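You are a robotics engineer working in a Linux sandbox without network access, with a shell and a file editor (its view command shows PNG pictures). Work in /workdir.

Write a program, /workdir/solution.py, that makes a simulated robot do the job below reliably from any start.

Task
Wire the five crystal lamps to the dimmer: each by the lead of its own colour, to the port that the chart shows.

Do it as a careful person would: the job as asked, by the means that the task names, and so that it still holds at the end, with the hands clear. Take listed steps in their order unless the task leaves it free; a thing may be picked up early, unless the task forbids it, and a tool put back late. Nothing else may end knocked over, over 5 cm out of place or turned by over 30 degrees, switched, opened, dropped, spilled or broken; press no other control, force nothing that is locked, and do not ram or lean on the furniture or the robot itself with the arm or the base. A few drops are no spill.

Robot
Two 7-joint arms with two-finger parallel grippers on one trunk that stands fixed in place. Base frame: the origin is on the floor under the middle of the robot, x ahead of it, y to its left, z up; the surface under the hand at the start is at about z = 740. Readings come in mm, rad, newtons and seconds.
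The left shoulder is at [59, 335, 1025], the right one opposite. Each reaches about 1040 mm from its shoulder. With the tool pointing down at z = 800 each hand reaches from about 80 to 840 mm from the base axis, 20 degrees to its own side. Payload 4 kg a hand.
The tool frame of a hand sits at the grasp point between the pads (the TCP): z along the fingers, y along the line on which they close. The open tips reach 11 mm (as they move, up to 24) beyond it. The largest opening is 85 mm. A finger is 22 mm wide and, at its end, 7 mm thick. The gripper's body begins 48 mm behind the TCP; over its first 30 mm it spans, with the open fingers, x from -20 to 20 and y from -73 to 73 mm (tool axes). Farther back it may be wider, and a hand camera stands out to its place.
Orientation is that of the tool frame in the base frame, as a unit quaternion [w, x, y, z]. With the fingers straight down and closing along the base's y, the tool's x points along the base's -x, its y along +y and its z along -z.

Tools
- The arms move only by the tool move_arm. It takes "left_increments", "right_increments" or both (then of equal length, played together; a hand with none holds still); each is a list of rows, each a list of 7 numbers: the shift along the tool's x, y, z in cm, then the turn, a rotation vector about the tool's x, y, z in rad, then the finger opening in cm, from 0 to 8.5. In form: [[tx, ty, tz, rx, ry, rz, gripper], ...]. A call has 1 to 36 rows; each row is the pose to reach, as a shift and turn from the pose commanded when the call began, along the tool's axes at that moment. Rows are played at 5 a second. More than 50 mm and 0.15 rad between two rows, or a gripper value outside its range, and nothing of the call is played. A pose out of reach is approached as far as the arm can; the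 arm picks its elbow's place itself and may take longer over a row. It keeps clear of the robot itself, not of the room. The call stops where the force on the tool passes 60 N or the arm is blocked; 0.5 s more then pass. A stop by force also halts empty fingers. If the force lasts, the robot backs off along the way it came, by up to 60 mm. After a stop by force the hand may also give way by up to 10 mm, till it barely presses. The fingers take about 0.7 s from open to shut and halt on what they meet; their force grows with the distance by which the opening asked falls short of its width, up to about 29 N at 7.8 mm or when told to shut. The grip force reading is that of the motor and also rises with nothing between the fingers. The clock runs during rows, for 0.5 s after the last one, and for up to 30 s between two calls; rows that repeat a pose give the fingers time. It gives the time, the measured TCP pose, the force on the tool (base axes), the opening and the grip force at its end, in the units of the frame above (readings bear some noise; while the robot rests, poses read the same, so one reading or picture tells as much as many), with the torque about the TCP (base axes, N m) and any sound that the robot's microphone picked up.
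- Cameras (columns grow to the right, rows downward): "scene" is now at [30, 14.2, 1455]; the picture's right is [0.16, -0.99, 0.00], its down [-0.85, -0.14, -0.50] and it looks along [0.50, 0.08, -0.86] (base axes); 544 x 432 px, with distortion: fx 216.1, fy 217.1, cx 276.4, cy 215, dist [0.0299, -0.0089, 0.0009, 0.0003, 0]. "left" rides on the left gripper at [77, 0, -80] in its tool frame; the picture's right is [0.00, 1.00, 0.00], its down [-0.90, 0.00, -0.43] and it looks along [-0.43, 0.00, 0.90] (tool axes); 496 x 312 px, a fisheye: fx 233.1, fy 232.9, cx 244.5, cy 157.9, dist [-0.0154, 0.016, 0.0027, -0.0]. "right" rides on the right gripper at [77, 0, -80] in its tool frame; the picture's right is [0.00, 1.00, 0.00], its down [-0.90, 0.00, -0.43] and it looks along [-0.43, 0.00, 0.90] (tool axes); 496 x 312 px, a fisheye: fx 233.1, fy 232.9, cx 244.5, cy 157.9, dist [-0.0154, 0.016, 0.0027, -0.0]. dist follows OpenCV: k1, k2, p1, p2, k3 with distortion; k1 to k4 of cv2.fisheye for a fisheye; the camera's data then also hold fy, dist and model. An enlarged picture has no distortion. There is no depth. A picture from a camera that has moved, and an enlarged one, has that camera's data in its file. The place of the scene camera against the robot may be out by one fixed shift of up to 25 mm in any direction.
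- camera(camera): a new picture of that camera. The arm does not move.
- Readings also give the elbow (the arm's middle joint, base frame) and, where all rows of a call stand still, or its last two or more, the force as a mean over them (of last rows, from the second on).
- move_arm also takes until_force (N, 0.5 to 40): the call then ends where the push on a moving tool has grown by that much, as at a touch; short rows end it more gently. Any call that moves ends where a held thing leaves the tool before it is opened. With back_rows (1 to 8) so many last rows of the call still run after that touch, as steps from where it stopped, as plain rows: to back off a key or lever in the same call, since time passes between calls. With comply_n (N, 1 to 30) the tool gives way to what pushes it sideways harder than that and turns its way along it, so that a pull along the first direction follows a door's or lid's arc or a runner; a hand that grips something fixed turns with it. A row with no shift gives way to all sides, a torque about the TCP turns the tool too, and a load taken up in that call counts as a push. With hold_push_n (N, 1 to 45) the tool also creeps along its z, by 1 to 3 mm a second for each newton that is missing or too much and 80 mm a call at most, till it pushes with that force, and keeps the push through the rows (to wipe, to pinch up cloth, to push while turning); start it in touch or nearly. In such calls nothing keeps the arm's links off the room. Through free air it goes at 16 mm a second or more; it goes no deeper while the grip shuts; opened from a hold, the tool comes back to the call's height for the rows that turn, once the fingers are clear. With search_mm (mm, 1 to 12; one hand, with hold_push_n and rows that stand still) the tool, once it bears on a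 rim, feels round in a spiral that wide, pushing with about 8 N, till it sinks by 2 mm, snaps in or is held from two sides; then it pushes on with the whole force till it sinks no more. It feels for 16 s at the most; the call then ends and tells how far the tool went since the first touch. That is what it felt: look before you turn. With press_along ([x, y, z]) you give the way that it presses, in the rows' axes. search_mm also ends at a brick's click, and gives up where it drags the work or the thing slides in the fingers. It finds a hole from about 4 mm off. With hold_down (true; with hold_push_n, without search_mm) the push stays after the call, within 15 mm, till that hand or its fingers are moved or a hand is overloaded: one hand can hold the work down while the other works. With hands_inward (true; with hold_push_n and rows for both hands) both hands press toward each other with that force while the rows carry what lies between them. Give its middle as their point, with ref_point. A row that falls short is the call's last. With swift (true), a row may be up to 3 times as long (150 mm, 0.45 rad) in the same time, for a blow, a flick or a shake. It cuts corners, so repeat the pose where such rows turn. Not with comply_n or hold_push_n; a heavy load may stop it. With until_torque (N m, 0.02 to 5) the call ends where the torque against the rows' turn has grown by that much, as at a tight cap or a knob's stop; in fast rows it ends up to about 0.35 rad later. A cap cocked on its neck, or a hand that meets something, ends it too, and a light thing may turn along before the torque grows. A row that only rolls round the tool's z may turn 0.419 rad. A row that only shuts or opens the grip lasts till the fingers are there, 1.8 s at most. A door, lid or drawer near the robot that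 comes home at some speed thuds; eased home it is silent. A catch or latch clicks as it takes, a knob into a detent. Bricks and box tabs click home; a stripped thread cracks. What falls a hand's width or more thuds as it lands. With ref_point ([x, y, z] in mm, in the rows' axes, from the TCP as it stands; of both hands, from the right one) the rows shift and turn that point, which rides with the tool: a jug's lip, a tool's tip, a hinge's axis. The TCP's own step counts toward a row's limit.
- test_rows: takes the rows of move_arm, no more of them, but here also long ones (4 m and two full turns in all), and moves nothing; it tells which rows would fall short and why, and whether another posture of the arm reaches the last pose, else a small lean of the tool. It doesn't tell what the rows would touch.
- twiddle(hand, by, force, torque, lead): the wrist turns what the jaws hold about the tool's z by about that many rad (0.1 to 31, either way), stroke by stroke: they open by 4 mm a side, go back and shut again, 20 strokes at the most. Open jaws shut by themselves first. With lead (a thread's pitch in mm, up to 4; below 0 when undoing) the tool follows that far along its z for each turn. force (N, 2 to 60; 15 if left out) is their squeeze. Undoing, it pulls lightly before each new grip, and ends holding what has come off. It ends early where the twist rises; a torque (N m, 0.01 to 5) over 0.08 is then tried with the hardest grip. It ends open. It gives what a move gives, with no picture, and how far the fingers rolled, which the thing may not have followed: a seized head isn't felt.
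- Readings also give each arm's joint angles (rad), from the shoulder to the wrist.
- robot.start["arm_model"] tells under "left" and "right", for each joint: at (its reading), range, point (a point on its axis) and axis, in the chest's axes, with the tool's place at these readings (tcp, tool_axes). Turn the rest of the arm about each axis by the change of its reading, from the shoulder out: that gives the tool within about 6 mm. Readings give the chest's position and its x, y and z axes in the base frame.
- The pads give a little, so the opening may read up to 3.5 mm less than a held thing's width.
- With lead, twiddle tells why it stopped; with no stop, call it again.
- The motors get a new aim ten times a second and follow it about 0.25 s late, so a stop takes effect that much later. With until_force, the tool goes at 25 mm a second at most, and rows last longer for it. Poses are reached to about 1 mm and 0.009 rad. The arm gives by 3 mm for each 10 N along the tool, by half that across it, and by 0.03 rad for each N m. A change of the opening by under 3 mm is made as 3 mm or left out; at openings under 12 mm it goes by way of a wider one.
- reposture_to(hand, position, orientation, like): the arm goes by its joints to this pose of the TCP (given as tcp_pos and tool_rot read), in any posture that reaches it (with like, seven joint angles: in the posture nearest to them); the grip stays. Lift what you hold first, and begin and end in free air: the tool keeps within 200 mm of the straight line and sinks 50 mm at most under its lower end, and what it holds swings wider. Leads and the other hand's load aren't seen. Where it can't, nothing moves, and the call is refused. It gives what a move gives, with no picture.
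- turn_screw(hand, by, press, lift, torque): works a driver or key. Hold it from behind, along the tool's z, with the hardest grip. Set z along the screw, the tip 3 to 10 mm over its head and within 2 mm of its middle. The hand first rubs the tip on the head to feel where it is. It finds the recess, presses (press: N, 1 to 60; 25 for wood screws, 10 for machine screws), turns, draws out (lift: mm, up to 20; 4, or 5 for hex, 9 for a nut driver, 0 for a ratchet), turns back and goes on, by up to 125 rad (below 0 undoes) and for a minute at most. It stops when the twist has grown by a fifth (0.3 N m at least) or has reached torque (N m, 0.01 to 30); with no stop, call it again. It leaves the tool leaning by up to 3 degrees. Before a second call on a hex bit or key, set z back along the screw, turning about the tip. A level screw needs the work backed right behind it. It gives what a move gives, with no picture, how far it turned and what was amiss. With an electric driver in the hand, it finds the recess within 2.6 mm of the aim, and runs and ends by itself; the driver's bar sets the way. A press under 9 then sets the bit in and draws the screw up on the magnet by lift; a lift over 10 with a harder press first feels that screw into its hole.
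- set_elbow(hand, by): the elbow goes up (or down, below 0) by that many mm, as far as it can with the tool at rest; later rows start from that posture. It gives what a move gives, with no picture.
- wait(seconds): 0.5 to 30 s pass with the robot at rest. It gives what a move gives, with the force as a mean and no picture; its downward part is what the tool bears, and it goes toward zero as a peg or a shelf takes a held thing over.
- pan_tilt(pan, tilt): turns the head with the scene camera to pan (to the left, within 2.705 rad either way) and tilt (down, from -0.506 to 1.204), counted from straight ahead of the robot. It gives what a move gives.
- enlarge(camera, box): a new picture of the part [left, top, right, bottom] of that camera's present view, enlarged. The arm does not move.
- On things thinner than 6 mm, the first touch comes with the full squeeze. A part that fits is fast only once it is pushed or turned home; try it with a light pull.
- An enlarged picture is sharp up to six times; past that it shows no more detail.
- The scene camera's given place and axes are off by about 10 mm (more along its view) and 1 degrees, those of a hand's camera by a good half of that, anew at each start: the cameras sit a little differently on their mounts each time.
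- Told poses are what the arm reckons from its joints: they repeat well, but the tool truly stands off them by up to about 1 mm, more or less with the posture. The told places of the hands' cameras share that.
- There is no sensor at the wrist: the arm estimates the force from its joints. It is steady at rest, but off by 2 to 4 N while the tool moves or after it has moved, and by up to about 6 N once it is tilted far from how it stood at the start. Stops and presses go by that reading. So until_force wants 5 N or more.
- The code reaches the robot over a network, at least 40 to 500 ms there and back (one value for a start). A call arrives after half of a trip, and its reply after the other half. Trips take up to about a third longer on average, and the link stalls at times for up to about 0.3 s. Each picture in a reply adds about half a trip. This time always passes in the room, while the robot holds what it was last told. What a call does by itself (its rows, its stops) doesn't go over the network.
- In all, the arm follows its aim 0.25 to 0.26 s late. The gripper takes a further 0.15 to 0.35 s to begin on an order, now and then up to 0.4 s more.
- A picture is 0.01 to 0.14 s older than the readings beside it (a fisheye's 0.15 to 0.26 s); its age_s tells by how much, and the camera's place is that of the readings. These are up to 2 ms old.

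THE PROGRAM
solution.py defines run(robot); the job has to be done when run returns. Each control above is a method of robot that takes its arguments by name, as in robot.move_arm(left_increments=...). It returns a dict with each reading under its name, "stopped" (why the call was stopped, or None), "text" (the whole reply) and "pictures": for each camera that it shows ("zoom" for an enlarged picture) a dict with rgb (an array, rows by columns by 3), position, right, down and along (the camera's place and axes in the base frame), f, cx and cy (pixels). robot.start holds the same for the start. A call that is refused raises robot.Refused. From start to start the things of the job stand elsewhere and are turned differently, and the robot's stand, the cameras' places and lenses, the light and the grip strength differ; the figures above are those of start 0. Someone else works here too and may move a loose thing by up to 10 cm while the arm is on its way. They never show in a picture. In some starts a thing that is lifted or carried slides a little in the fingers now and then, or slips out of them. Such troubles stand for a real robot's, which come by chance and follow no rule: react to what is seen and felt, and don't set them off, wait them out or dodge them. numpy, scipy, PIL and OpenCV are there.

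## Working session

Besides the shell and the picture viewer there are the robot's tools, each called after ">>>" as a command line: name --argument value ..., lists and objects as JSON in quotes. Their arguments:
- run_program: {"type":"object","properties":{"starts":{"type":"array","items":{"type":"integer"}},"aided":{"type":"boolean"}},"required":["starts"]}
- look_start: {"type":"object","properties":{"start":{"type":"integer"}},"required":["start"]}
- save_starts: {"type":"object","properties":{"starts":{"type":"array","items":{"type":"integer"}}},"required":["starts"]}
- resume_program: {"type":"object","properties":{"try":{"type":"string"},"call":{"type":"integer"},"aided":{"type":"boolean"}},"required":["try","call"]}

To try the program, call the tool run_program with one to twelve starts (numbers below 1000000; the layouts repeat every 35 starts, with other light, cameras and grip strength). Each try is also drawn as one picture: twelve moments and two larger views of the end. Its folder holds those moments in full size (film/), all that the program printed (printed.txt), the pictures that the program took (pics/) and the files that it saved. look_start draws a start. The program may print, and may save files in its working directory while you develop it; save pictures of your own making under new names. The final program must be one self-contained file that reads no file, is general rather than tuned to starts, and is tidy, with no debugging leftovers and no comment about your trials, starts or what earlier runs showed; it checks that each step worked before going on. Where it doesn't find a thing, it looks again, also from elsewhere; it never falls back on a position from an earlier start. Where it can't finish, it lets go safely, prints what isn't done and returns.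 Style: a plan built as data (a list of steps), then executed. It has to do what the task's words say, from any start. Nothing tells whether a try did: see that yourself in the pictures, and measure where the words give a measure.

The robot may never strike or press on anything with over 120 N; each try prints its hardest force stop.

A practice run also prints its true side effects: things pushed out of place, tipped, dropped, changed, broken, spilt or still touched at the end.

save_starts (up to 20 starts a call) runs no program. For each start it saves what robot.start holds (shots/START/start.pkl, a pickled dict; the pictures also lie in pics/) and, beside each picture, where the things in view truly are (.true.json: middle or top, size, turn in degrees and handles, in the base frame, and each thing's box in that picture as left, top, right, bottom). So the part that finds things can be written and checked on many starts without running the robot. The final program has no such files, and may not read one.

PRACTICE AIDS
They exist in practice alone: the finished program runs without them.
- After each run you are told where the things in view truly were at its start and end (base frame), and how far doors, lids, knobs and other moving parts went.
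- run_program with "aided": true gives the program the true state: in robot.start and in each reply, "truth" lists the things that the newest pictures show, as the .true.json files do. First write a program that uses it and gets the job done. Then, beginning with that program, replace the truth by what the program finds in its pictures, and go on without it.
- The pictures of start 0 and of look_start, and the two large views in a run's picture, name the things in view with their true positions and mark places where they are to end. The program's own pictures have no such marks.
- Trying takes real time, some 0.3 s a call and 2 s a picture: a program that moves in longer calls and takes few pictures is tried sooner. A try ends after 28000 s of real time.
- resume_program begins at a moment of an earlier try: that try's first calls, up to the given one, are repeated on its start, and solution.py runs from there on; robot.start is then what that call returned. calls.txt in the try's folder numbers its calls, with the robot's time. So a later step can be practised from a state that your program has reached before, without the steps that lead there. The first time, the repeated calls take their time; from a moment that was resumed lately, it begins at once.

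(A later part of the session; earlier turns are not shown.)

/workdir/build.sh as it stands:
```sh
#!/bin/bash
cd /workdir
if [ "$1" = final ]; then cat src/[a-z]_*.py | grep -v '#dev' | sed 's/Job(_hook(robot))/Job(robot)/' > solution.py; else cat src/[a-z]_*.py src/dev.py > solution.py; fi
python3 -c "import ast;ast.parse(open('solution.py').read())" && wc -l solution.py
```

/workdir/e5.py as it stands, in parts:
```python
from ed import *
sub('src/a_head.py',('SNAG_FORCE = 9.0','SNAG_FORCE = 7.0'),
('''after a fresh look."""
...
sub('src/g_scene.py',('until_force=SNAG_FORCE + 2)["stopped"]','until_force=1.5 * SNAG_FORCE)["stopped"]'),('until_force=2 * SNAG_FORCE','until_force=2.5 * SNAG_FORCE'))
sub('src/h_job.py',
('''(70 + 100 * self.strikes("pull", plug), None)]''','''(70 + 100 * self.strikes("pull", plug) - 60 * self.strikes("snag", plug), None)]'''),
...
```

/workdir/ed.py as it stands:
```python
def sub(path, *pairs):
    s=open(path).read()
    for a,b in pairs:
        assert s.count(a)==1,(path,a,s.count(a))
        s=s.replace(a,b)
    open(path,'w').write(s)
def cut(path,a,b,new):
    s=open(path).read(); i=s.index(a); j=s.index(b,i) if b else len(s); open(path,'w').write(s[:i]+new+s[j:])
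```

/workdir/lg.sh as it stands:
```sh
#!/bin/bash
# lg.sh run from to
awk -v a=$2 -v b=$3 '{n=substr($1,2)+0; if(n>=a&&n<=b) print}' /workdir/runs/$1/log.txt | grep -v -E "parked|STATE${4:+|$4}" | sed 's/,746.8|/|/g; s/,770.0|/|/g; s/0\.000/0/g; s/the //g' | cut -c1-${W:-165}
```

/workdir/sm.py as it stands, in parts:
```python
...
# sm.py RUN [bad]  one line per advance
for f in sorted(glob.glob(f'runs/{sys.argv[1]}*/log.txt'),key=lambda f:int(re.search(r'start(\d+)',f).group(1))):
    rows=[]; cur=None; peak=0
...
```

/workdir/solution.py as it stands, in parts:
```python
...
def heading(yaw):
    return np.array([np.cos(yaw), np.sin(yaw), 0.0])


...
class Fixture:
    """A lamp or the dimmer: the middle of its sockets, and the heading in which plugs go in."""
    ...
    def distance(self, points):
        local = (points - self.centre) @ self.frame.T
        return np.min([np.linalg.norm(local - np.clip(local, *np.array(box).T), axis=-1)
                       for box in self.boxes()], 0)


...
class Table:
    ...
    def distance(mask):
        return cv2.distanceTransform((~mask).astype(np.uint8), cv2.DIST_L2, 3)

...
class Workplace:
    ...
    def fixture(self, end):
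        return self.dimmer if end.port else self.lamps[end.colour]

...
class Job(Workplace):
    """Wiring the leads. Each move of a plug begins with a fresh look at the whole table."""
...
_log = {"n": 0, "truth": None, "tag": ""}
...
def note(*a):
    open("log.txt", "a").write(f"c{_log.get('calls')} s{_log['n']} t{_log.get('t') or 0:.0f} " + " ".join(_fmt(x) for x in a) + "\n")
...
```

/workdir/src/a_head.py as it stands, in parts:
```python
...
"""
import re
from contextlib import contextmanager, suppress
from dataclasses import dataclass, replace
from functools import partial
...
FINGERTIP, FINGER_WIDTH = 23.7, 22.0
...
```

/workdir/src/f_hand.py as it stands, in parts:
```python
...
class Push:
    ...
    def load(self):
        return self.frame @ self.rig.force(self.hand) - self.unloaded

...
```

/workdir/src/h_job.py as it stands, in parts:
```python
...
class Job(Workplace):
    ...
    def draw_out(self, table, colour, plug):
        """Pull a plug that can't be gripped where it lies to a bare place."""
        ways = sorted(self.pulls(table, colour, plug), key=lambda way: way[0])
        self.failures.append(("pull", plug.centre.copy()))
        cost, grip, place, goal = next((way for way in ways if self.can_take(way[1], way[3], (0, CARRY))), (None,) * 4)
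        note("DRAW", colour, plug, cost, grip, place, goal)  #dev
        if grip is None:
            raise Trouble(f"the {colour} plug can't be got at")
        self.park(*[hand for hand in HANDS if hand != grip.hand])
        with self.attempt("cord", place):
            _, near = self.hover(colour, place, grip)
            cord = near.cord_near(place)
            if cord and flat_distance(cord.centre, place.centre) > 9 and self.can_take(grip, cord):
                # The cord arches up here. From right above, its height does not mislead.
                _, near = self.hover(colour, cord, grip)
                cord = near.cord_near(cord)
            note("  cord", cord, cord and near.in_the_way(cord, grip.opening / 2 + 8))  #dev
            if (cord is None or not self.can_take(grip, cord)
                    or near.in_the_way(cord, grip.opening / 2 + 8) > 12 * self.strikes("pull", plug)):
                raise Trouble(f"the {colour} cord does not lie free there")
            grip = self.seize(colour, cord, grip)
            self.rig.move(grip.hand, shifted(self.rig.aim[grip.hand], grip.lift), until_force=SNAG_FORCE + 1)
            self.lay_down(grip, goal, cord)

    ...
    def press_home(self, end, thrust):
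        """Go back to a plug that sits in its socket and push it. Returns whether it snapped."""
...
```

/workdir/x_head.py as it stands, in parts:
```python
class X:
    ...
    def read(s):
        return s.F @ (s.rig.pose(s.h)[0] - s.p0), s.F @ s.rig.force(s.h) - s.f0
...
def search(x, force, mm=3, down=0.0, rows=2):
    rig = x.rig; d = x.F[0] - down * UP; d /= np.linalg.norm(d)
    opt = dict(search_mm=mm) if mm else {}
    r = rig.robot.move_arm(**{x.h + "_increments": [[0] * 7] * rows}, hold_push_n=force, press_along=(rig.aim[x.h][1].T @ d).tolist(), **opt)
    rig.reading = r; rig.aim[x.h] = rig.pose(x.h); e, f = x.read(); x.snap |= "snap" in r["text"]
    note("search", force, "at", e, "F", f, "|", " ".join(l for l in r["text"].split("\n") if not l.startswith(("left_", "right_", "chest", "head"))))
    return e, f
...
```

```bash
cd /workdir && cat > mv.py <<'E'
import sys,glob,pickle,numpy as np,re
for run in sorted(sum([glob.glob(f'runs/{a}_*') for a in sys.argv[1:]],[]),key=lambda f:(f[:8],int(re.search(r'start(\d+)',f).group(1)))):
    first,last={}, {}
    for f in sorted(glob.glob(run+'/s[0-9]*.pkl')):
        for t in pickle.load(open(f,'rb'))['truth'] or []:
            if 'lamp' in t['name']:
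                first.setdefault(t['name'],t); last[t['name']]=t
    print(run[5:],' '.join(f"{n.split()[0][:4] if 'dimmer' not in n else 'DIM'}:{np.linalg.norm(last[n]['centre']-first[n]['centre']):.0f}/{last[n]['yaw']-first[n]['yaw']:.0f}" for n in sorted(first)))
E
python mv.py 047 048; python sm.py 048_start88 | cut -c1-260;  python sm.py 048_start87 bad | cut -c1-200; python sm.py 048_start71 bad | cut -c1-200
```

```text
== 048_start88 27 moves; peaks 16 16 17 13 10 5 11 9 16 15
c58 s30 pu (532,-249|32) r0.1 =>L 16N
c87 s37 pu (469,-151|28) l0.1 H =>1 16N
c125 s44 gr (512,-71|12) r0.1 =>L 17N
c157 s51 gr (492,11|89) fill0.80 opt[166.5,194,70] !DRAW green (492,11|89) 154 <r0,cord,y3> (483,-129|81) (442,-253|72) cord 0.000 r0.1,cord,y3.1 w2.4
c175 s56 gr (486,-117|75) r0.1,y-0.2 T0.80/30 H =>5 13N
c214 s63 bl (463,245|-15) r0.1,y0.2 =>L 10N
c244 s70 bl (440,59|93) opt[77.8,14,70] !high [2.5 0.26 6.7] [-0.40 4.9 13.9] None !fingers did not get down to table
c253 s74 bl (440,59|93) opt[82.2,64,70] !high [3.1 0.35 6.9] [-2.9 3.5 12.2] None !fingers did not get down to table
c262 s78 bl (441,59|92) opt[79,114,70] !DRAW blue (441,59|92) 147 <l0,cord,y0> (443,-58|74) (403,-181|72) cord 0.000 l0.1,cord w2.4
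c278 s83 bl (422,-65|81) opt[47.2,14,70] l0.1,light p5.7 T0.40/30 re(481,-64|0) P3.7/24 P-0.3/23 H =>3 5N
c318 s90 or (473,48|25) l0.1 =>L 11N
c347 s97 or (510,-138|-83) opt[64.5,14,70] r0.1,light p-6.9 sh-8.0 r0.1,light p5.7 T0.80/30 !SNAG z839.9 F[0.000 4.1 -2.3] row 10 force
c367 s103 or (505,-141|-91) opt[69.5,64,10] !DRAW orange (505,-141|-91) 244 <r0,cord,y0> (511,-21|-89) (387,148|-55) cord 0.000 r0.1,cord w2.9 !SNAG z800.1 F[2.6 -2.6 -1.0] row 3 force
c384 s108 or (510,-136|-88) fill0.80 opt[230.8,253.8,110] !DRAW orange (510,-136|-88) 126 <r0,cord,y0> (511,-29|-90) (405,46|-55) cord 0.000 r0.1,cord w3.3 !SNAG z801.6 F[1.3 -0.60 0.10] row 5 force
c403 s113 or (512,-135|-87) fill0.81 opt[230.8,253,210] !DRAW orange (512,-135|-87) 126 <r0,cord,y0> (509,-29|-90) (403,46|-55) cord 0.000 r0.1,cord w3.3 !SNAG z801.3 F[2.8 -1.6 -1.6] row 5 force
c423 s118 or (509,-133|-88) fill0.81 opt[197.2,263.5,310] !high [2.9 -0.43 5.5] [-0.60 2.7 8.7] None !fingers did not get down to table
c432 s122 or (508,-132|-88) fill0.81 opt[244.5,277,310] !high [2.4 -0.90 5.3] [0.10 0.50 6.7] None !fingers did not get down to table
c442 s126 or (508,-129|-87) fill0.82 opt[280.2,256.8,310] l0.1,light,y0.4 w2.4 !orange lead was not gripped cleanly
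c455 s130 or (508,-127|-85) opt[267.2,128.2,310] l0.1,light,y0.4 w2.4 !orange lead was not gripped cleanly
c466 s134 or (506,-127|-86) opt[286.8,181.2,310] l0.1,light,y0.4 w2.9 !orange lead was not gripped cleanly
c477 s138 or (504,-127|-86) opt[293,214,310] l0.1,light,y0.4 w2.9 !orange lead was not gripped cleanly
c489 s142 or (494,-131|-91) opt[295.5,264,310] l0.17,light,y0.4 T0.80/30 !HEARD heard: thud !SNAG z838.0 F[-2.9 0.50 -2.4] row 10 held
c503 s147 or (495,-118|-76) opt[192.5,264,10] !DRAW orange (495,-118|-76) 112 <r0,cord,y0> (485,-36|-85) (432,35|-54) cord 0.000 r0.1,cord w2.9
c522 s152 or !RISE stopped in row 3 (right hand): force on !RISE stopped in row 2 (right hand): force on !RISE stopped in row 3 (right hand): force on !MOVED dimmer (615.0,-29.9,770.0|0.2) (607.1, !MOVED? purple (587.5,-206.9,770.
c564 s159 wh !MOVED? purple (587.5,-206.9,770.0|4.2) None (531,-320|16) r0.1 T0.60/30 spot(485,-11|0)
c580 s164 wh !MOVED? purple (587.5,-206.9,770.0|4.2) None (582,-380|-50) opt[117,14,70] r0.1,light re(545,-431|-17) P0.5/17 !NOHOLE (607.4,-35.0,770.0|4.5) [] H =>4 16N
c625 s172 wh !MOVED? purple (587.5,-206.9,770.0|4.2) None (485,-20|25) opt[50,14,70] l0.1,light re(545,86|0) P2.0/23 P0.0/24 =>L 15N !MOVED? purple (587.5,-206.9,770.0|4.2) None !MOVED? purple (587.5,-206.9,770.0|4.2) None !MOVED?
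c674 t1502 !END []
== 048_start87 19 moves; peaks 21 15 26 15 12 20 10 13 13 13
c127 s44 bl (468,178|13) opt[77.5,14,70] r0.1,light re(486,123|11) P2.1/20 P1.4/24 P1.4/31 !AG[2.1 =>L 26N
c182 s51 bl (420,172|98) opt[47,14,70] l0.1,light re(438,111|0) P0.0/24 !NOHOLE (620.9,27.9,770.0|0.7) [[621.1 64.1 7 H =>3 15N
c380 s88 gr (569,-128|-7) opt[165.5,14,70] r0.1,light,y-0.2 !green plug does not sit cleanly in fingers
c392 s93 gr !DRAW green (592,-14|-15) 399 <l0,cord,y0> (532,-2|-8) (408,-172|26) cord 142.0 !green cord does not lie free there
c399 s97 gr (568,-129|-17) fill0.83 opt[153.8,112,70] !DRAW green (568,-129|-17) 185 <r0,cord,y0> (407,-93|-17) (407,-303|16) cord 0.000 r0.1,cord w3.0
c415 s102 gr (531,-194|47) fill0.80 opt[208.5,208.2,70] !DRAW green (531,-194|47) 46 <r0,cord,y0> (497,-227|44) (431,-206|10) cord 0.000 r0.1,cord w3.0
c462 s114 gr (492,-86|45) fill0.84 opt[20.2,14,70] r0.1,light p7.4 !green plug does not sit cleanly in fingers
c474 s119 gr (492,-85|48) opt[4,64,70] r0.1 p13.2 !green plug does not sit cleanly in fingers
c486 s124 gr (491,-85|48) fill0.84 opt[54.8,64,70] r0.1 p13.2 !green plug does not sit cleanly in fingers
c498 s129 gr (491,-84|49) opt[101.8,64,70] r0.1,light p13.8 !green plug does not sit cleanly in fingers
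c510 s134 gr (490,-83|49) opt[100,114,70] !DRAW green (490,-83|49) 101 <l0,cord,y0> (436,-145|49) (383,-218|54) cord 0.000 l0.1,cord w3.0
c528 s139 gr (427,-148|58) r0.1 !NOHOLE (620.8,29.3,770.0|0.0) [] H =>5 13N
c579 t1080 !END []
== 048_start71 17 moves; peaks 16 14 15 18 15 15 8 16 9 21 10
c89 s36 gr (611,64|63) r0.1,y-0.4 sh-3.2 H =>5 14N FAIL spot(555,9|0)
c213 s58 pu (603,-76|45) fill0.70 opt[131,304.2,70] !DRAW purple (603,-76|45) None None None None !purple plug can't be got at
c220 s62 pu !purple plug is not where it was seen
c227 s66 pu (603,-76|45) fill0.70 opt[131.2,310.2,170] l0.1 !purple plug does not sit cleanly in fingers
c239 s71 pu !DRAW purple (472,-150|174) 292 <l0,cord,y3> (506,-149|-164) (441,-238|160) cord 7.2 l0.1,cord,y3.1 w3.2
c291 s82 or (573,150|-11) l0.1 !NOHOLE (720.6,25.4,770.0|-4.1) [[723.4 25.7  H =>2 15N
c409 s109 wh (494,-227|-115) r0.1 !NOHOLE (722.9,25.8,770.0|-5.5) [[724.7 26.9  H =>4 9N
c497 s129 bl (604,91|61) opt[112.8,14,70] l0.1,light p3.4 re(567,63|22) P0.9/22 !NOHOLE (725.1,27.4,770.0|-5.1) [] H =>3 10N
c550 t1182 !END []Traceback (most recent call last):
  File "/workdir/mv.py", line 8, in <module>
    print(run[5:],' '.join(f"{n.split()[0][:4] if 'dimmer' not in n else 'DIM'}:{np.linalg.norm(last[n]['centre']-first[n]['centre']):.0f}/{last[n]['yaw']-first[n]['yaw']:.0f}" for n in sorted(first)))
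                  ~~~~~~~~^^^^^^^^^^^^^^^^^^^^^^^^^^^^^^^^^^^^^^^^^^^^^^^^^^^^^^^^^^^^^^^^^^^^^^^^^^^^^^^^^^^^^^^^^^^^^^^^^^^^^^^^^^^^^^^^^^^^^^^^^^^^^^^^^^^^^^^^^^^^^^^^^^^^^^^^^^^^^^^^^^^^^^^^^^^^^^
  File "/workdir/mv.py", line 8, in <genexpr>
    print(run[5:],' '.join(f"{n.split()[0][:4] if 'dimmer' not in n else 'DIM'}:{np.linalg.norm(last[n]['centre']-first[n]['centre']):.0f}/{last[n]['yaw']-first[n]['yaw']:.0f}" for n in sorted(first)))
                                                                                                ~~~~~~~~~~~~~~~~~^~~~~~~~~~~~~~~~~~~
TypeError: unsupported operand type(s) for -: 'list' and 'list'
```

```bash
cd /workdir && sed -i "s/last\[n\]\['centre'\]-first\[n\]\['centre'\]/np.subtract(last[n]['centre'],first[n]['centre'])/" mv.py && python mv.py 047 048; W=230 ./lg.sh 048_start88 503 535 "  to "
```

```text
047_start36 agat:0/0 amet:0/0 DIM:3/1 onyx:0/0 salt:0/0 sele:0/0
047_start44 agat:0/0 amet:1/1 DIM:2/-1 onyx:0/0 salt:0/0 sele:0/0
047_start46 agat:0/0 amet:0/0 DIM:2/0 onyx:0/0 salt:0/0 sele:0/0
047_start48 agat:0/0 amet:1/0 DIM:0/0 onyx:0/0 salt:0/0 sele:0/1
047_start49 agat:1/0 amet:0/0 DIM:3/0 onyx:0/0 salt:0/0 sele:0/0
047_start54 agat:1/0 amet:1/1 DIM:0/0 onyx:0/0 salt:0/0 sele:0/0
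047_start70 agat:0/0 amet:0/0 DIM:2/0 onyx:0/0 salt:0/0 sele:1/0
047_start72 agat:0/0 amet:3/0 DIM:1/0 onyx:0/0 salt:0/0 sele:0/0
047_start73 agat:1/1 amet:1/0 DIM:3/2 onyx:0/0 salt:1/0 sele:0/0
047_start74 agat:0/0 amet:0/0 DIM:2/0 onyx:0/0 salt:1/0 sele:0/0
047_start75 agat:0/0 amet:0/0 DIM:1/0 onyx:0/0 salt:0/0 sele:1/0
047_start77 agat:0/0 amet:0/0 DIM:6/1 onyx:0/0 sele:0/0
048_start71 agat:0/0 amet:0/0 DIM:13/5 onyx:0/0 salt:0/0 sele:0/0
048_start76 agat:0/0 amet:1/0 DIM:2/0 onyx:0/0 salt:0/0 sele:0/0
048_start78 agat:1/1 amet:0/0 DIM:0/0 onyx:0/0 salt:0/0 sele:0/0
048_start79 agat:0/0 amet:0/0 DIM:16/2 onyx:0/0 salt:0/0 sele:0/0
048_start80 agat:0/0 amet:0/0 DIM:8/-4 onyx:0/0 salt:0/0 sele:1/-1
048_start81 agat:0/0 amet:1/0 DIM:2/0 onyx:0/0 salt:0/0 sele:2/0
048_start82 agat:0/0 amet:0/0 DIM:0/0 onyx:0/0 salt:1/0 sele:0/0
048_start83 agat:0/0 amet:1/1 DIM:0/0 onyx:0/0 salt:0/0 sele:0/0
048_start85 agat:0/0 amet:1/0 DIM:0/0 onyx:0/0 salt:0/0 sele:1/-1
048_start86 agat:0/0 amet:0/0 DIM:6/2 onyx:0/0 salt:0/0 sele:0/0
048_start87 agat:0/0 amet:0/0 DIM:1/-1 onyx:0/0 salt:0/0 sele:0/0
048_start88 agat:0/0 amet:5/-7 DIM:7/4 onyx:0/0 salt:0/0 sele:0/0
c503 s147 t1116 TROUBLE left hand was stopped: stopped in row 10 (left hand): held thing left tool; commanded pose is now measured one 
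c505 s147 t1130 UNWIND left [-1.5 0.51 -1.5 1.7 0.51 1.4 2.3]
c509 s150 t1134 loose orange [(497.0,-121.9|-75.0)]
c511 s151 t1140 examine orange <l0.1,firm,y0.2> head (497.0,-121.9|-75.0) fine (495.8,-118.4|-76.3) 0.94 [T [-0.15 1.2 0.20] 0.32 90]
c511 s151 t1140   options [192.5 264.0 10]
c511 s151 t1140 DRAW orange (495.8,-118.4|-76.3) 112.0 <r0.1,cord,y0.0> (485.8,-36.9|-85.0) (432.9,35.9|-54.0)
c515 s152 t1155   cord (485.5,-37.0|-86.2) 0
c518 s152 t1162   shut <r0.1,cord,y0.0> 2.9 [-1.1 -0.60 1.2] [0.13 -0.20 1.0]
c519 s152 t1164   lower (432.9,35.9|-54.0) [-1.3 0.40 -2.2]
c523 s152 t1177   RISE stopped in row 3 (right hand): force on tool changed [430.1 33.3 846.0] [1.9 -2.3 -3.6]
c525 s152 t1183   RISE stopped in row 2 (right hand): force on tool changed [419.3 33.7 792.7] [2.9 -1.4 -1.4]
c527 s152 t1189   RISE stopped in row 3 (right hand): force on tool changed [437.7 73.0 823.8] [0.90 -3.4 -2.0]
c530 s152 t1207   short right [1.8 1.7 -3.3] [-1.9 -0.60 -1.0] 41.0] right joints allow a turn about tool's z of: [6.109, -0.175] chest position: [-0.1, -0.0, 1024.7] chest axes: [[1.0, 0.0, 0.0], [0.0, 1.0, 0.0], [0.0, 0.0, 1.0]]
c534 s155 t1208 MOVED dimmer (615.0,-29.9|0.2) (607.1,-32.3|3.1)
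c534 s155 t1208 MOVED? purple (587.5,-206.9|4.2) None
c534 s155 t1208 loose orange [(487.1,-30.3|-45.0)]
```

```bash
cd /workdir && cp -r src src_old7 && ./build.sh && cat >> solution.py <<'E'

_rng = np.random.default_rng(int(abs(np.sum(0))) + 1)
_sight = Job.sight_socket
def _bad_sight(self, end, grip):
    _log["sights"] = _log.get("sights", 0) + 1
    if _log["sights"] == 1: globals()["_rng"] = np.random.default_rng(int(abs(self.dimmer.centre[0]) * 10))
    f = self.fixture(end)
    if _log["sights"] in (1, 3, 6, 9):
        for _ in range(200):
            a, r = _rng.uniform(0, 6.28), _rng.uniform(25, 100)
            g = Fixture(f.centre + r * heading(a), f.yaw + _rng.uniform(-0.2, 0.2), f.is_dimmer)
            pts = np.array([g.centre + [x, y, 0] @ g.frame for x in (0, 50, 100) for y in ((-100, 0, 100) if f.is_dimmer else (-39, 39))])
            if all(o.distance(pts).min() > 2 for o in self.fixtures if o is not f) and g.centre[0] < f.centre[0] + 70: break
        note("INJECT", str(end), f, g)
        f.centre, f.yaw = g.centre, g.yaw
    return _sight(self, end, grip)
Job.sight_socket = _bad_sight
E
```

```text
2058 solution.py
```

>>> run_program --starts '[118,111,107,115]' --aided true

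```text
start 118: the program ran to its end; ended at 1060 s after 560 calls; force stops 0; side effects: none; picture: runs/049_start118/film.png
truly, at the start (base frame, mm): orange lead middle [359.0, 120.0, 743.0]; orange plug middle [499.0, 160.0, 747.0], turned -98.0 degrees; orange plug middle [483.0, 45.0, 747.0], turned -98.0 degrees; white lead middle [384.0, -313.0, 743.0]; white plug middle [524.0, -350.0, 747.0], turned -129.0 degrees; white plug middle [452.0, -441.0, 747.0], turned -129.0 degrees; purple lead middle [393.0, -150.0, 743.0]; purple plug middle [500.0, -50.0, 747.0], turned -72.0 degrees; purple plug middle [539.0, -166.0, 747.0], turned -72.0 degrees; blue lead middle [431.0, 305.0, 743.0]; blue plug middle [566.0, 360.0, 747.0], turned -91.0 degrees; blue plug middle [563.0, 244.0, 747.0], turned -92.0 degrees; green lead middle [398.0, -13.0, 743.0]; green plug middle [542.0, 6.0, 747.0], turned -106.0 degrees; green plug middle [510.0, -106.0, 747.0], turned -105.0 degrees; amethyst lamp middle [667.0, -260.0, 827.0], turned -95.0 degrees
truly, at the end (base frame, mm): orange lead middle [513.0, 109.0, 752.0]; orange plug middle [659.0, 250.0, 770.0], turned -78.0 degrees; orange plug middle [595.0, -41.0, 769.0], turned -98.0 degrees; white lead middle [491.0, 18.0, 752.0]; white plug middle [638.0, 129.0, 770.0], turned -90.0 degrees; white plug middle [587.0, -113.0, 770.0], turned -97.0 degrees; purple lead middle [472.0, -124.0, 750.0]; purple plug middle [600.0, -6.0, 769.0], turned -97.0 degrees; purple plug middle [586.0, -254.0, 769.0], turned -95.0 degrees; blue lead middle [498.0, -225.0, 755.0]; blue plug middle [591.0, -77.0, 771.0], turned -97.0 degrees; blue plug middle [632.0, -365.0, 770.0], turned -94.0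 degrees; green lead middle [483.0, -309.0, 752.0]; green plug middle [582.0, -149.0, 770.0], turned -96.0 degrees; green plug middle [596.0, -480.0, 770.0], turned -103.0 degrees; end ball middle [414.0, 500.0, 758.0], turned -90.0 degrees
Looking again: the socket for the purple lead in port 1 is not where it was seen
Looking again: the socket for the purple lead in port 1 is not where it was seen
Looking again: the socket for the green lead in port 5 is not where it was seen
Looking again: the socket for the orange lead in its lamp is not where it was seen
All five lamps are wired.
1057.8 560

start 111: the program ran to its end; ended at 947 s after 522 calls; force stops 0; side effects: none; picture: runs/049_start111/film.png
truly, at the start (base frame, mm): orange lead middle [391.0, 216.0, 744.0]; orange plug middle [529.0, 182.0, 747.0], turned -131.0 degrees; orange plug middle [459.0, 82.0, 747.0], turned -128.0 degrees; white lead middle [318.0, -305.0, 742.0]; white plug middle [426.0, -207.0, 747.0], turned -72.0 degrees; white plug middle [462.0, -318.0, 747.0], turned -72.0 degrees; purple lead middle [423.0, -176.0, 743.0]; purple plug middle [564.0, -141.0, 747.0], turned -99.0 degrees; purple plug middle [545.0, -255.0, 747.0], turned -99.0 degrees; blue lead middle [419.0, 277.0, 743.0]; blue plug middle [544.0, 349.0, 747.0], turned -84.0 degrees; blue plug middle [558.0, 234.0, 747.0], turned -84.0 degrees; green lead middle [420.0, 49.0, 743.0]; green plug middle [557.0, 98.0, 747.0], turned -94.0 degrees; green plug middle [549.0, -18.0, 747.0], turned -94.0 degrees; amethyst lamp middle [673.0, -193.0, 827.0], turned -86.0 degrees
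truly, at the end (base frame, mm): orange lead middle [490.0, 152.0, 751.0]; orange plug middle [604.0, 312.0, 770.0], turned -73.0 degrees; orange plug middle [605.0, 13.0, 769.0], turned -90.0 degrees; white lead middle [487.0, 32.0, 753.0]; white plug middle [621.0, 144.0, 770.0], turned -81.0 degrees; white plug middle [608.0, -59.0, 770.0], turned -89.0 degrees; purple lead middle [479.0, -75.0, 752.0]; purple plug middle [606.0, 48.0, 770.0], turned -89.0 degrees; purple plug middle [596.0, -197.0, 770.0], turned -87.0 degrees; blue lead middle [522.0, -177.0, 757.0]; blue plug middle [606.0, -23.0, 771.0], turned -89.0 degrees; blue plug middle [665.0, -311.0, 770.0], turned -87.0 degrees; green lead middle [487.0, -249.0, 752.0]; green plug middle [607.0, -96.0, 770.0], turned -88.0 degrees; green plug middle [585.0, -420.0, 770.0], turned -103.0 degrees; end ball middle [414.0, 550.0, 758.0], turned -90.0 degrees
Looking again: the socket for the orange lead in port 2 is not where it was seen
Looking again: the socket for the orange lead in port 2 is not where it was seen
Looking again: the socket for the white lead in port 4 is not where it was seen
All five lamps are wired.
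945.1 522

start 107: the program ran to its end; ended at 1228 s after 614 calls; force stops 0; side effects: none; picture: runs/049_start107/film.png
truly, at the start (base frame, mm): orange lead middle [449.0, 101.0, 745.0]; orange plug middle [560.0, 195.0, 747.0], turned -75.0 degrees; orange plug middle [593.0, 83.0, 747.0], turned -75.0 degrees; white lead middle [365.0, -217.0, 742.0]; white plug middle [452.0, -101.0, 747.0], turned -60.0 degrees; white plug middle [509.0, -201.0, 747.0], turned -60.0 degrees; purple lead middle [379.0, 17.0, 744.0]; purple plug middle [506.0, 90.0, 747.0], turned -81.0 degrees; purple plug middle [517.0, -24.0, 747.0], turned -83.0 degrees; blue lead middle [477.0, 424.0, 743.0]; blue plug middle [588.0, 518.0, 747.0], turned -73.0 degrees; blue plug middle [621.0, 407.0, 747.0], turned -73.0 degrees; green lead middle [440.0, 125.0, 743.0]; green plug middle [583.0, 151.0, 747.0], turned -103.0 degrees; green plug middle [557.0, 38.0, 747.0], turned -103.0 degrees; selenite lamp middle [741.0, 278.0, 840.0], turned -74.0 degrees
truly, at the end (base frame, mm): orange lead middle [577.0, 285.0, 750.0]; orange plug middle [698.0, 435.0, 770.0], turned -94.0 degrees; orange plug middle [647.0, 116.0, 770.0], turned -76.0 degrees; white lead middle [540.0, 134.0, 753.0]; white plug middle [666.0, 256.0, 770.0], turned -74.0 degrees; white plug middle [664.0, 46.0, 770.0], turned -77.0 degrees; purple lead middle [534.0, 7.0, 750.0]; purple plug middle [639.0, 151.0, 769.0], turned -77.0 degrees; purple plug middle [670.0, -102.0, 769.0], turned -94.0 degrees; blue lead middle [532.0, -70.0, 755.0]; blue plug middle [655.0, 81.0, 770.0], turned -77.0 degrees; blue plug middle [643.0, -210.0, 770.0], turned -91.0 degrees;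 green lead middle [549.0, -143.0, 751.0]; green plug middle [672.0, 11.0, 770.0], turned -76.0 degrees; green plug middle [636.0, -313.0, 770.0], turned -105.0 degrees; thumb nut middle [431.0, -535.0, 756.0], turned -90.0 degrees
Looking again: the socket for the purple lead in port 1 is not where it was seen
Looking again: the socket for the purple lead in port 1 is not where it was seen
Looking again: the socket for the orange lead in port 2 is not where it was seen
Looking again: the socket for the green lead in port 5 is not where it was seen
Looking again: the blue plug could not be made out
All five lamps are wired.
1226.5 614

start 115: the program ran to its end; ended at 1448 s after 701 calls; force stops 0; side effects: none; picture: runs/049_start115/film.png
truly, at the start (base frame, mm): orange lead middle [414.0, 161.0, 743.0]; orange plug middle [531.0, 247.0, 747.0], turned -77.0 degrees; orange plug middle [556.0, 133.0, 747.0], turned -77.0 degrees; white lead middle [461.0, -188.0, 743.0]; white plug middle [596.0, -135.0, 747.0], turned -92.0 degrees; white plug middle [592.0, -252.0, 747.0], turned -92.0 degrees; purple lead middle [438.0, -127.0, 743.0]; purple plug middle [579.0, -89.0, 747.0], turned -98.0 degrees; purple plug middle [562.0, -204.0, 747.0], turned -99.0 degrees; blue lead middle [416.0, 336.0, 743.0]; blue plug middle [541.0, 409.0, 747.0], turned -84.0 degrees; blue plug middle [554.0, 293.0, 747.0], turned -84.0 degrees; green lead middle [449.0, 0.0, 743.0]; green plug middle [574.0, 73.0, 747.0], turned -83.0 degrees; green plug middle [588.0, -42.0, 747.0], turned -83.0 degrees; selenite lamp middle [719.0, 248.0, 840.0], turned -78.0 degrees
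truly, at the end (base frame, mm): orange lead middle [556.0, 208.0, 754.0]; orange plug middle [672.0, 372.0, 770.0], turned -78.0 degrees; orange plug middle [661.0, 60.0, 770.0], turned -85.0 degrees; white lead middle [531.0, 92.0, 752.0]; white plug middle [641.0, 231.0, 770.0], turned -76.0 degrees; white plug middle [666.0, -12.0, 769.0], turned -85.0 degrees; purple lead middle [527.0, -14.0, 751.0]; purple plug middle [657.0, 95.0, 769.0], turned -84.0 degrees; purple plug middle [648.0, -127.0, 770.0], turned -98.0 degrees; blue lead middle [541.0, -97.0, 756.0]; blue plug middle [664.0, 24.0, 770.0], turned -84.0 degrees; blue plug middle [654.0, -241.0, 770.0], turned -99.0 degrees; green lead middle [559.0, -205.0, 753.0]; green plug middle [671.0, -48.0, 770.0], turned -83.0 degrees; green plug middle [672.0, -363.0, 770.0], turned -105.0 degrees; thumb nut middle [432.0, -585.0, 756.0], turned -90.0 degrees
Looking again: the socket for the green lead in its lamp is not where it was seen
Looking again: the socket for the green lead in its lamp is not where it was seen
Looking again: the socket for the white lead in its lamp is not where it was seen
Looking again: the fingers did not get down to the table
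Looking again: the fingers did not get down to the table
Looking again: the socket for the purple lead in port 1 is not where it was seen
Looking again: the left hand was stopped: stopped in row 10 (left hand): the force on the tool changed by as much as was asked; the commanded pose now lies on the row's line, as far along as the tool got
Looking again: the orange plug does not sit cleanly in the fingers
Looking again: the orange plug does not sit cleanly in the fingers
All five lamps are wired.
1445.2 701
```

```bash
cd /workdir && grep -H "INJECT\|MOVED\|WRONGROW\|UNDONE" runs/049_*/log.txt | sed 's#runs/049_##; s#/log.txt##; s/,770.0//g; s/the //g' | cut -c1-130; python mv.py 049; ./build.sh final; grep -n "_hook\|note(\|_log\|save_state\|truth\|INJECT\|_rng" solution.py
```

```text
start107:c72 s35 t110 INJECT purple lead in port 1 (670.5,84.2|14.7) (641.9,100.3|7.4)
start107:c86 s41 t145 MOVED dimmer (641.9,100.3|7.4) (670.3,84.4|13.2)
start107:c120 s50 t211 INJECT purple lead in port 1 (670.3,84.4|13.2) (671.8,110.9|14.2)
start107:c134 s56 t249 MOVED dimmer (671.8,110.9|14.2) (670.4,83.8|14.2)
start107:c218 s73 t406 INJECT orange lead in port 2 (669.4,82.7|13.8) (617.5,58.7|15.2)
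start107:c233 s79 t447 MOVED dimmer (617.5,58.7|15.2) (672.3,86.0|15.2)
start107:c354 s104 t700 INJECT green lead in port 5 (670.4,83.9|12.8) (597.1,96.7|5.3)
start107:c368 s110 t737 MOVED dimmer (597.1,96.7|5.3) (671.8,86.3|13.9)
start111:c69 s35 t86 INJECT orange lead in port 2 (621.0,-23.5|1.3) (680.7,-10.1|5.2)
start111:c83 s41 t124 MOVED dimmer (680.7,-10.1|5.2) (621.2,-24.6|2.4)
start111:c119 s50 t188 INJECT orange lead in port 2 (621.2,-24.6|2.4) (589.2,-33.4|-2.3)
start111:c134 s56 t224 MOVED dimmer (589.2,-33.4|-2.3) (621.1,-23.0|0.6)
start111:c217 s73 t377 INJECT white lead in port 4 (621.3,-23.8|1.0) (592.0,-10.4|-8.6)
start111:c231 s79 t415 MOVED dimmer (592.0,-10.4|-8.6) (619.9,-22.4|-0.0)
start111:c317 s96 t572 INJECT purple lead in its lamp (607.0,-198.5|3.4) (638.6,-208.1|8.1)
start115:c69 s35 t96 INJECT green lead in its lamp (687.6,-366.6|-14.1) (636.4,-371.3|-25.1)
start115:c83 s41 t149 MOVED? green (636.4,-371.3|-25.1) (687.6,-366.1|-13.8)
start115:c140 s50 t268 INJECT green lead in its lamp (687.6,-366.1|-13.8) (627.7,-325.9|-7.0)
start115:c154 s56 t323 MOVED? green (627.7,-325.9|-7.0) (688.0,-366.6|-13.8)
start115:c238 s72 t498 INJECT white lead in its lamp (655.6,234.9|11.5) (683.6,277.7|17.6)
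start115:c252 s78 t547 MOVED? white (683.6,277.7|17.6) (655.5,235.6|11.5)
start115:c382 s109 t812 INJECT purple lead in port 1 (678.6,25.5|6.5) (701.1,48.4|16.4)
start115:c396 s115 t855 MOVED dimmer (701.1,48.4|16.4) (678.0,25.1|7.8)
start118:c71 s35 t95 INJECT purple lead in port 1 (604.9,-77.5|-8.1) (609.7,-19.6|1.4)
start118:c86 s41 t132 MOVED dimmer (609.7,-19.6|1.4) (604.4,-77.4|-7.2)
start118:c123 s50 t196 INJECT purple lead in port 1 (604.4,-77.4|-7.2) (574.6,-15.8|1.5)
start118:c137 s56 t232 MOVED dimmer (574.6,-15.8|1.5) (605.1,-78.0|-7.1)
start118:c226 s73 t402 INJECT green lead in port 5 (604.4,-78.6|-7.8) (630.5,-79.1|-13.9)
start118:c241 s79 t441 MOVED dimmer (630.5,-79.1|-13.9) (604.5,-77.4|-8.1)
start118:c337 s97 t618 INJECT orange lead in its lamp (675.5,251.7|11.9) (651.7,290.1|2.7)
start118:c351 s103 t653 MOVED? orange (651.7,290.1|2.7) (674.5,250.9|12.6)
049_start107 agat:0/0 amet:0/0 DIM:1/-1 onyx:0/0 salt:0/0 sele:2/0
049_start111 agat:0/0 amet:3/-1 DIM:1/0 onyx:0/0 salt:0/0 sele:1/0
049_start115 agat:0/0 amet:0/0 DIM:5/3 onyx:0/0 salt:0/0 sele:0/0
049_start118 agat:0/0 amet:1/1 DIM:1/1 onyx:0/0 salt:1/-1 sele:0/0
1952 solution.py
```

```bash
cd /workdir && ./build.sh final && python -m py_compile solution.py && awk 'length>120' solution.py | wc -l; grep -n "open(\|pickle\|truth\|_hook\|note(\|#dev\|sleep" solution.py; echo "--- comments"; grep -n "#" solution.py | grep -v "# ---\|# -- " | cut -c1-150; echo "--- unused names"; python - <<'E'
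import ast,re
src=open('/workdir/solution.py').read(); t=ast.parse(src)
names=set()
for n in ast.walk(t):
    if isinstance(n,(ast.FunctionDef,ast.ClassDef)): names.add(n.name)
    if isinstance(n,(ast.Import,ast.ImportFrom)): names|={(a.asname or a.name).split('.')[0] for a in n.names}
    if isinstance(n,ast.Name) and isinstance(n.ctx,ast.Store): names.add(n.id)
    if isinstance(n,ast.Attribute) and isinstance(n.ctx,ast.Store): names.add(n.attr)
print([n for n in names if len(re.findall(r'\b'+n+r'\b',src))<2 and not n.startswith('__')])
for f in ast.walk(t):
    if isinstance(f,ast.FunctionDef):
        st={n.id for n in ast.walk(f) if isinstance(n,ast.Name) and isinstance(n.ctx,ast.Store)}|{a.arg for a in f.args.args}
        ld={n.id for n in ast.walk(f) if isinstance(n,ast.Name) and isinstance(n.ctx,ast.Load)}
        u=st-ld-{'_','self','cls'}
        if u: print(f.name,u)
E
tail -58 solution.py
```

```text
1952 solution.py
0
--- comments
24:WRIST = 310.0                        # how far the wrist lies behind the TCP
25:NEAREST, REACH = 250.0, 718.0        # how near to the shoulder it gets, and how far from it
26:POSTURE = (-0.67, 0.15, -0.26, 1.76, 0.04, 1.24, 2.79)    # an arm at rest, with room for its wrist to turn outward
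28:SEAM = (FINGER_WIDTH / 2, 0.0, 3.0)   # where the shut pads meet, on the camera's side (tool axes)
29:TILTS = (0.1, 0.17, 0.26, 0.34)      # the more upright the hand, the better it holds a plug
30:HOVER = 90.0                         # how far above a plug the hand looks at it
31:CARRY = 60.0                         # how high a plug is carried: loose leads arch up from the table
32:CAGE = 19.0                          # an opening that frees a plug, but does not let it roll away
33:EASED = 11.0                         # an opening that still holds a plug, but lets it be pressed deeper
34:BEARING = 6.5                        # bearing down harder than this tips a plug in the fingers
35:STEADYING = 28.0                     # how hard the free hand presses the dimmer onto the table
36:SNAG_FORCE = 7.0                     # a lead that pulls harder than this has caught on something
38:# The things of the job.
47:SEATED = 16.0                        # from a socket's face to the middle of a plug that is home
48:LEAD = 545.0                         # the length of a lead with its plugs
617:            # The white bar is the first or the last: a dark number plate above tells which.
1014:    plugged: bool = False            # the plug sits in the socket
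1015:    home: bool = False               # and it was heard to snap
1410:PICKING = ("look", "firm", "light", "pull")    # the ways in which getting at a plug can fail
1438:        # A picture that shows nothing of use can make a measurement fail with one of the last three.
1709:            # The lead hangs over the table's edge: its plug is farther out than it seems.
1747:                # The cord arches up here. From right above, its height does not mislead.
--- unused names
[]
draw_out {'cost'}

    def inspect(self):
        """Look over all connections, and push the plugs that may not be home: after a pop, it may be any."""
        self.overview()
        for end in self.ends:
            if end.plugged and not end.home:
                self.press_home(end, 14.0)
        if "pop" in self.rig.heard:
            any(self.press_home(end, 0.0) for end in self.ends if end.plugged)
            self.rig.heard.discard("pop")
            self.overview()


# ---------------------------------------------------------------------------------- the plan

@dataclass
class Step:
    name: str
    action: callable
    tries: int = 1
    essential: bool = False


def preparation(job):
    return [Step("find the dimmer and the lamps", job.survey, 2, True),
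            Step("read the chart", job.study_chart, 2, True),
            *[Step(f"calibrate the {hand} camera", partial(job.calibrate, hand), 3, True) for hand in HANDS],
            Step("align the head camera", job.align_head, 3, True),
            Step("choose an order for the leads", job.choose_order, 2)]


def wiring(job):
    """All leads, then an inspection; the later rounds only mend what is still or again undone."""
    leads = [Step(f"connect the {colour} lead", partial(job.connect, colour)) for colour in job.order]
    return 3 * (leads + [Step("inspect the connections", job.inspect, 2)])


def execute(job, plan):
    """Carry out these steps. Returns False if an essential one has failed."""
    for step in plan:
        for left in reversed(range(step.tries)):
            try:
                step.action()
                break
            except job.setbacks as trouble:
                print(f"Could not {step.name}: {trouble}")
                if step.essential and not left:
                    return False
    return True


def run(robot):
    job = Job(robot)
    if execute(job, preparation(job)):
        execute(job, wiring(job))
    execute(job, [Step("clear the hands", job.park, 2)])
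    undone = [str(end) for end in job.ends if not end.home] if job.ends else ["any of the wiring"]
    print("Not done: " + "; ".join(undone) if undone else "All five lamps are wired.")
```

```bash
cd /workdir && python - <<'E'
from ed import *
sub('src/h_job.py',
('cost, grip, place, goal = next((way for way in ways','_, grip, place, goal = next((way for way in ways'),
('note("DRAW", colour, plug, cost, grip, place, goal)','note("DRAW", colour, plug, _, grip, place, goal)'),
('''            any(self.press_home(end, 0.0) for end in self.ends if end.plugged)
''','''            for end in self.ends:
                if end.plugged and self.press_home(end, 0.0):
                    break
'''),
('action: callable','action: Callable'))
sub('src/a_head.py',('import re\n','import re\nfrom collections.abc import Callable\n'),
('''SEAM = (FINGER_WIDTH / 2, 0.0, 3.0)   # where''','''SEAM = (FINGER_WIDTH / 2, 0.0, 3.0)  # where'''))
E
./build.sh final && python -c "import solution; print('imports')" && cp solution.py final_v1.py && md5sum solution.py
```

```text
1955 solution.py
imports
5a64f7f1908cb1f078d48233bd7cbc06  solution.py
```

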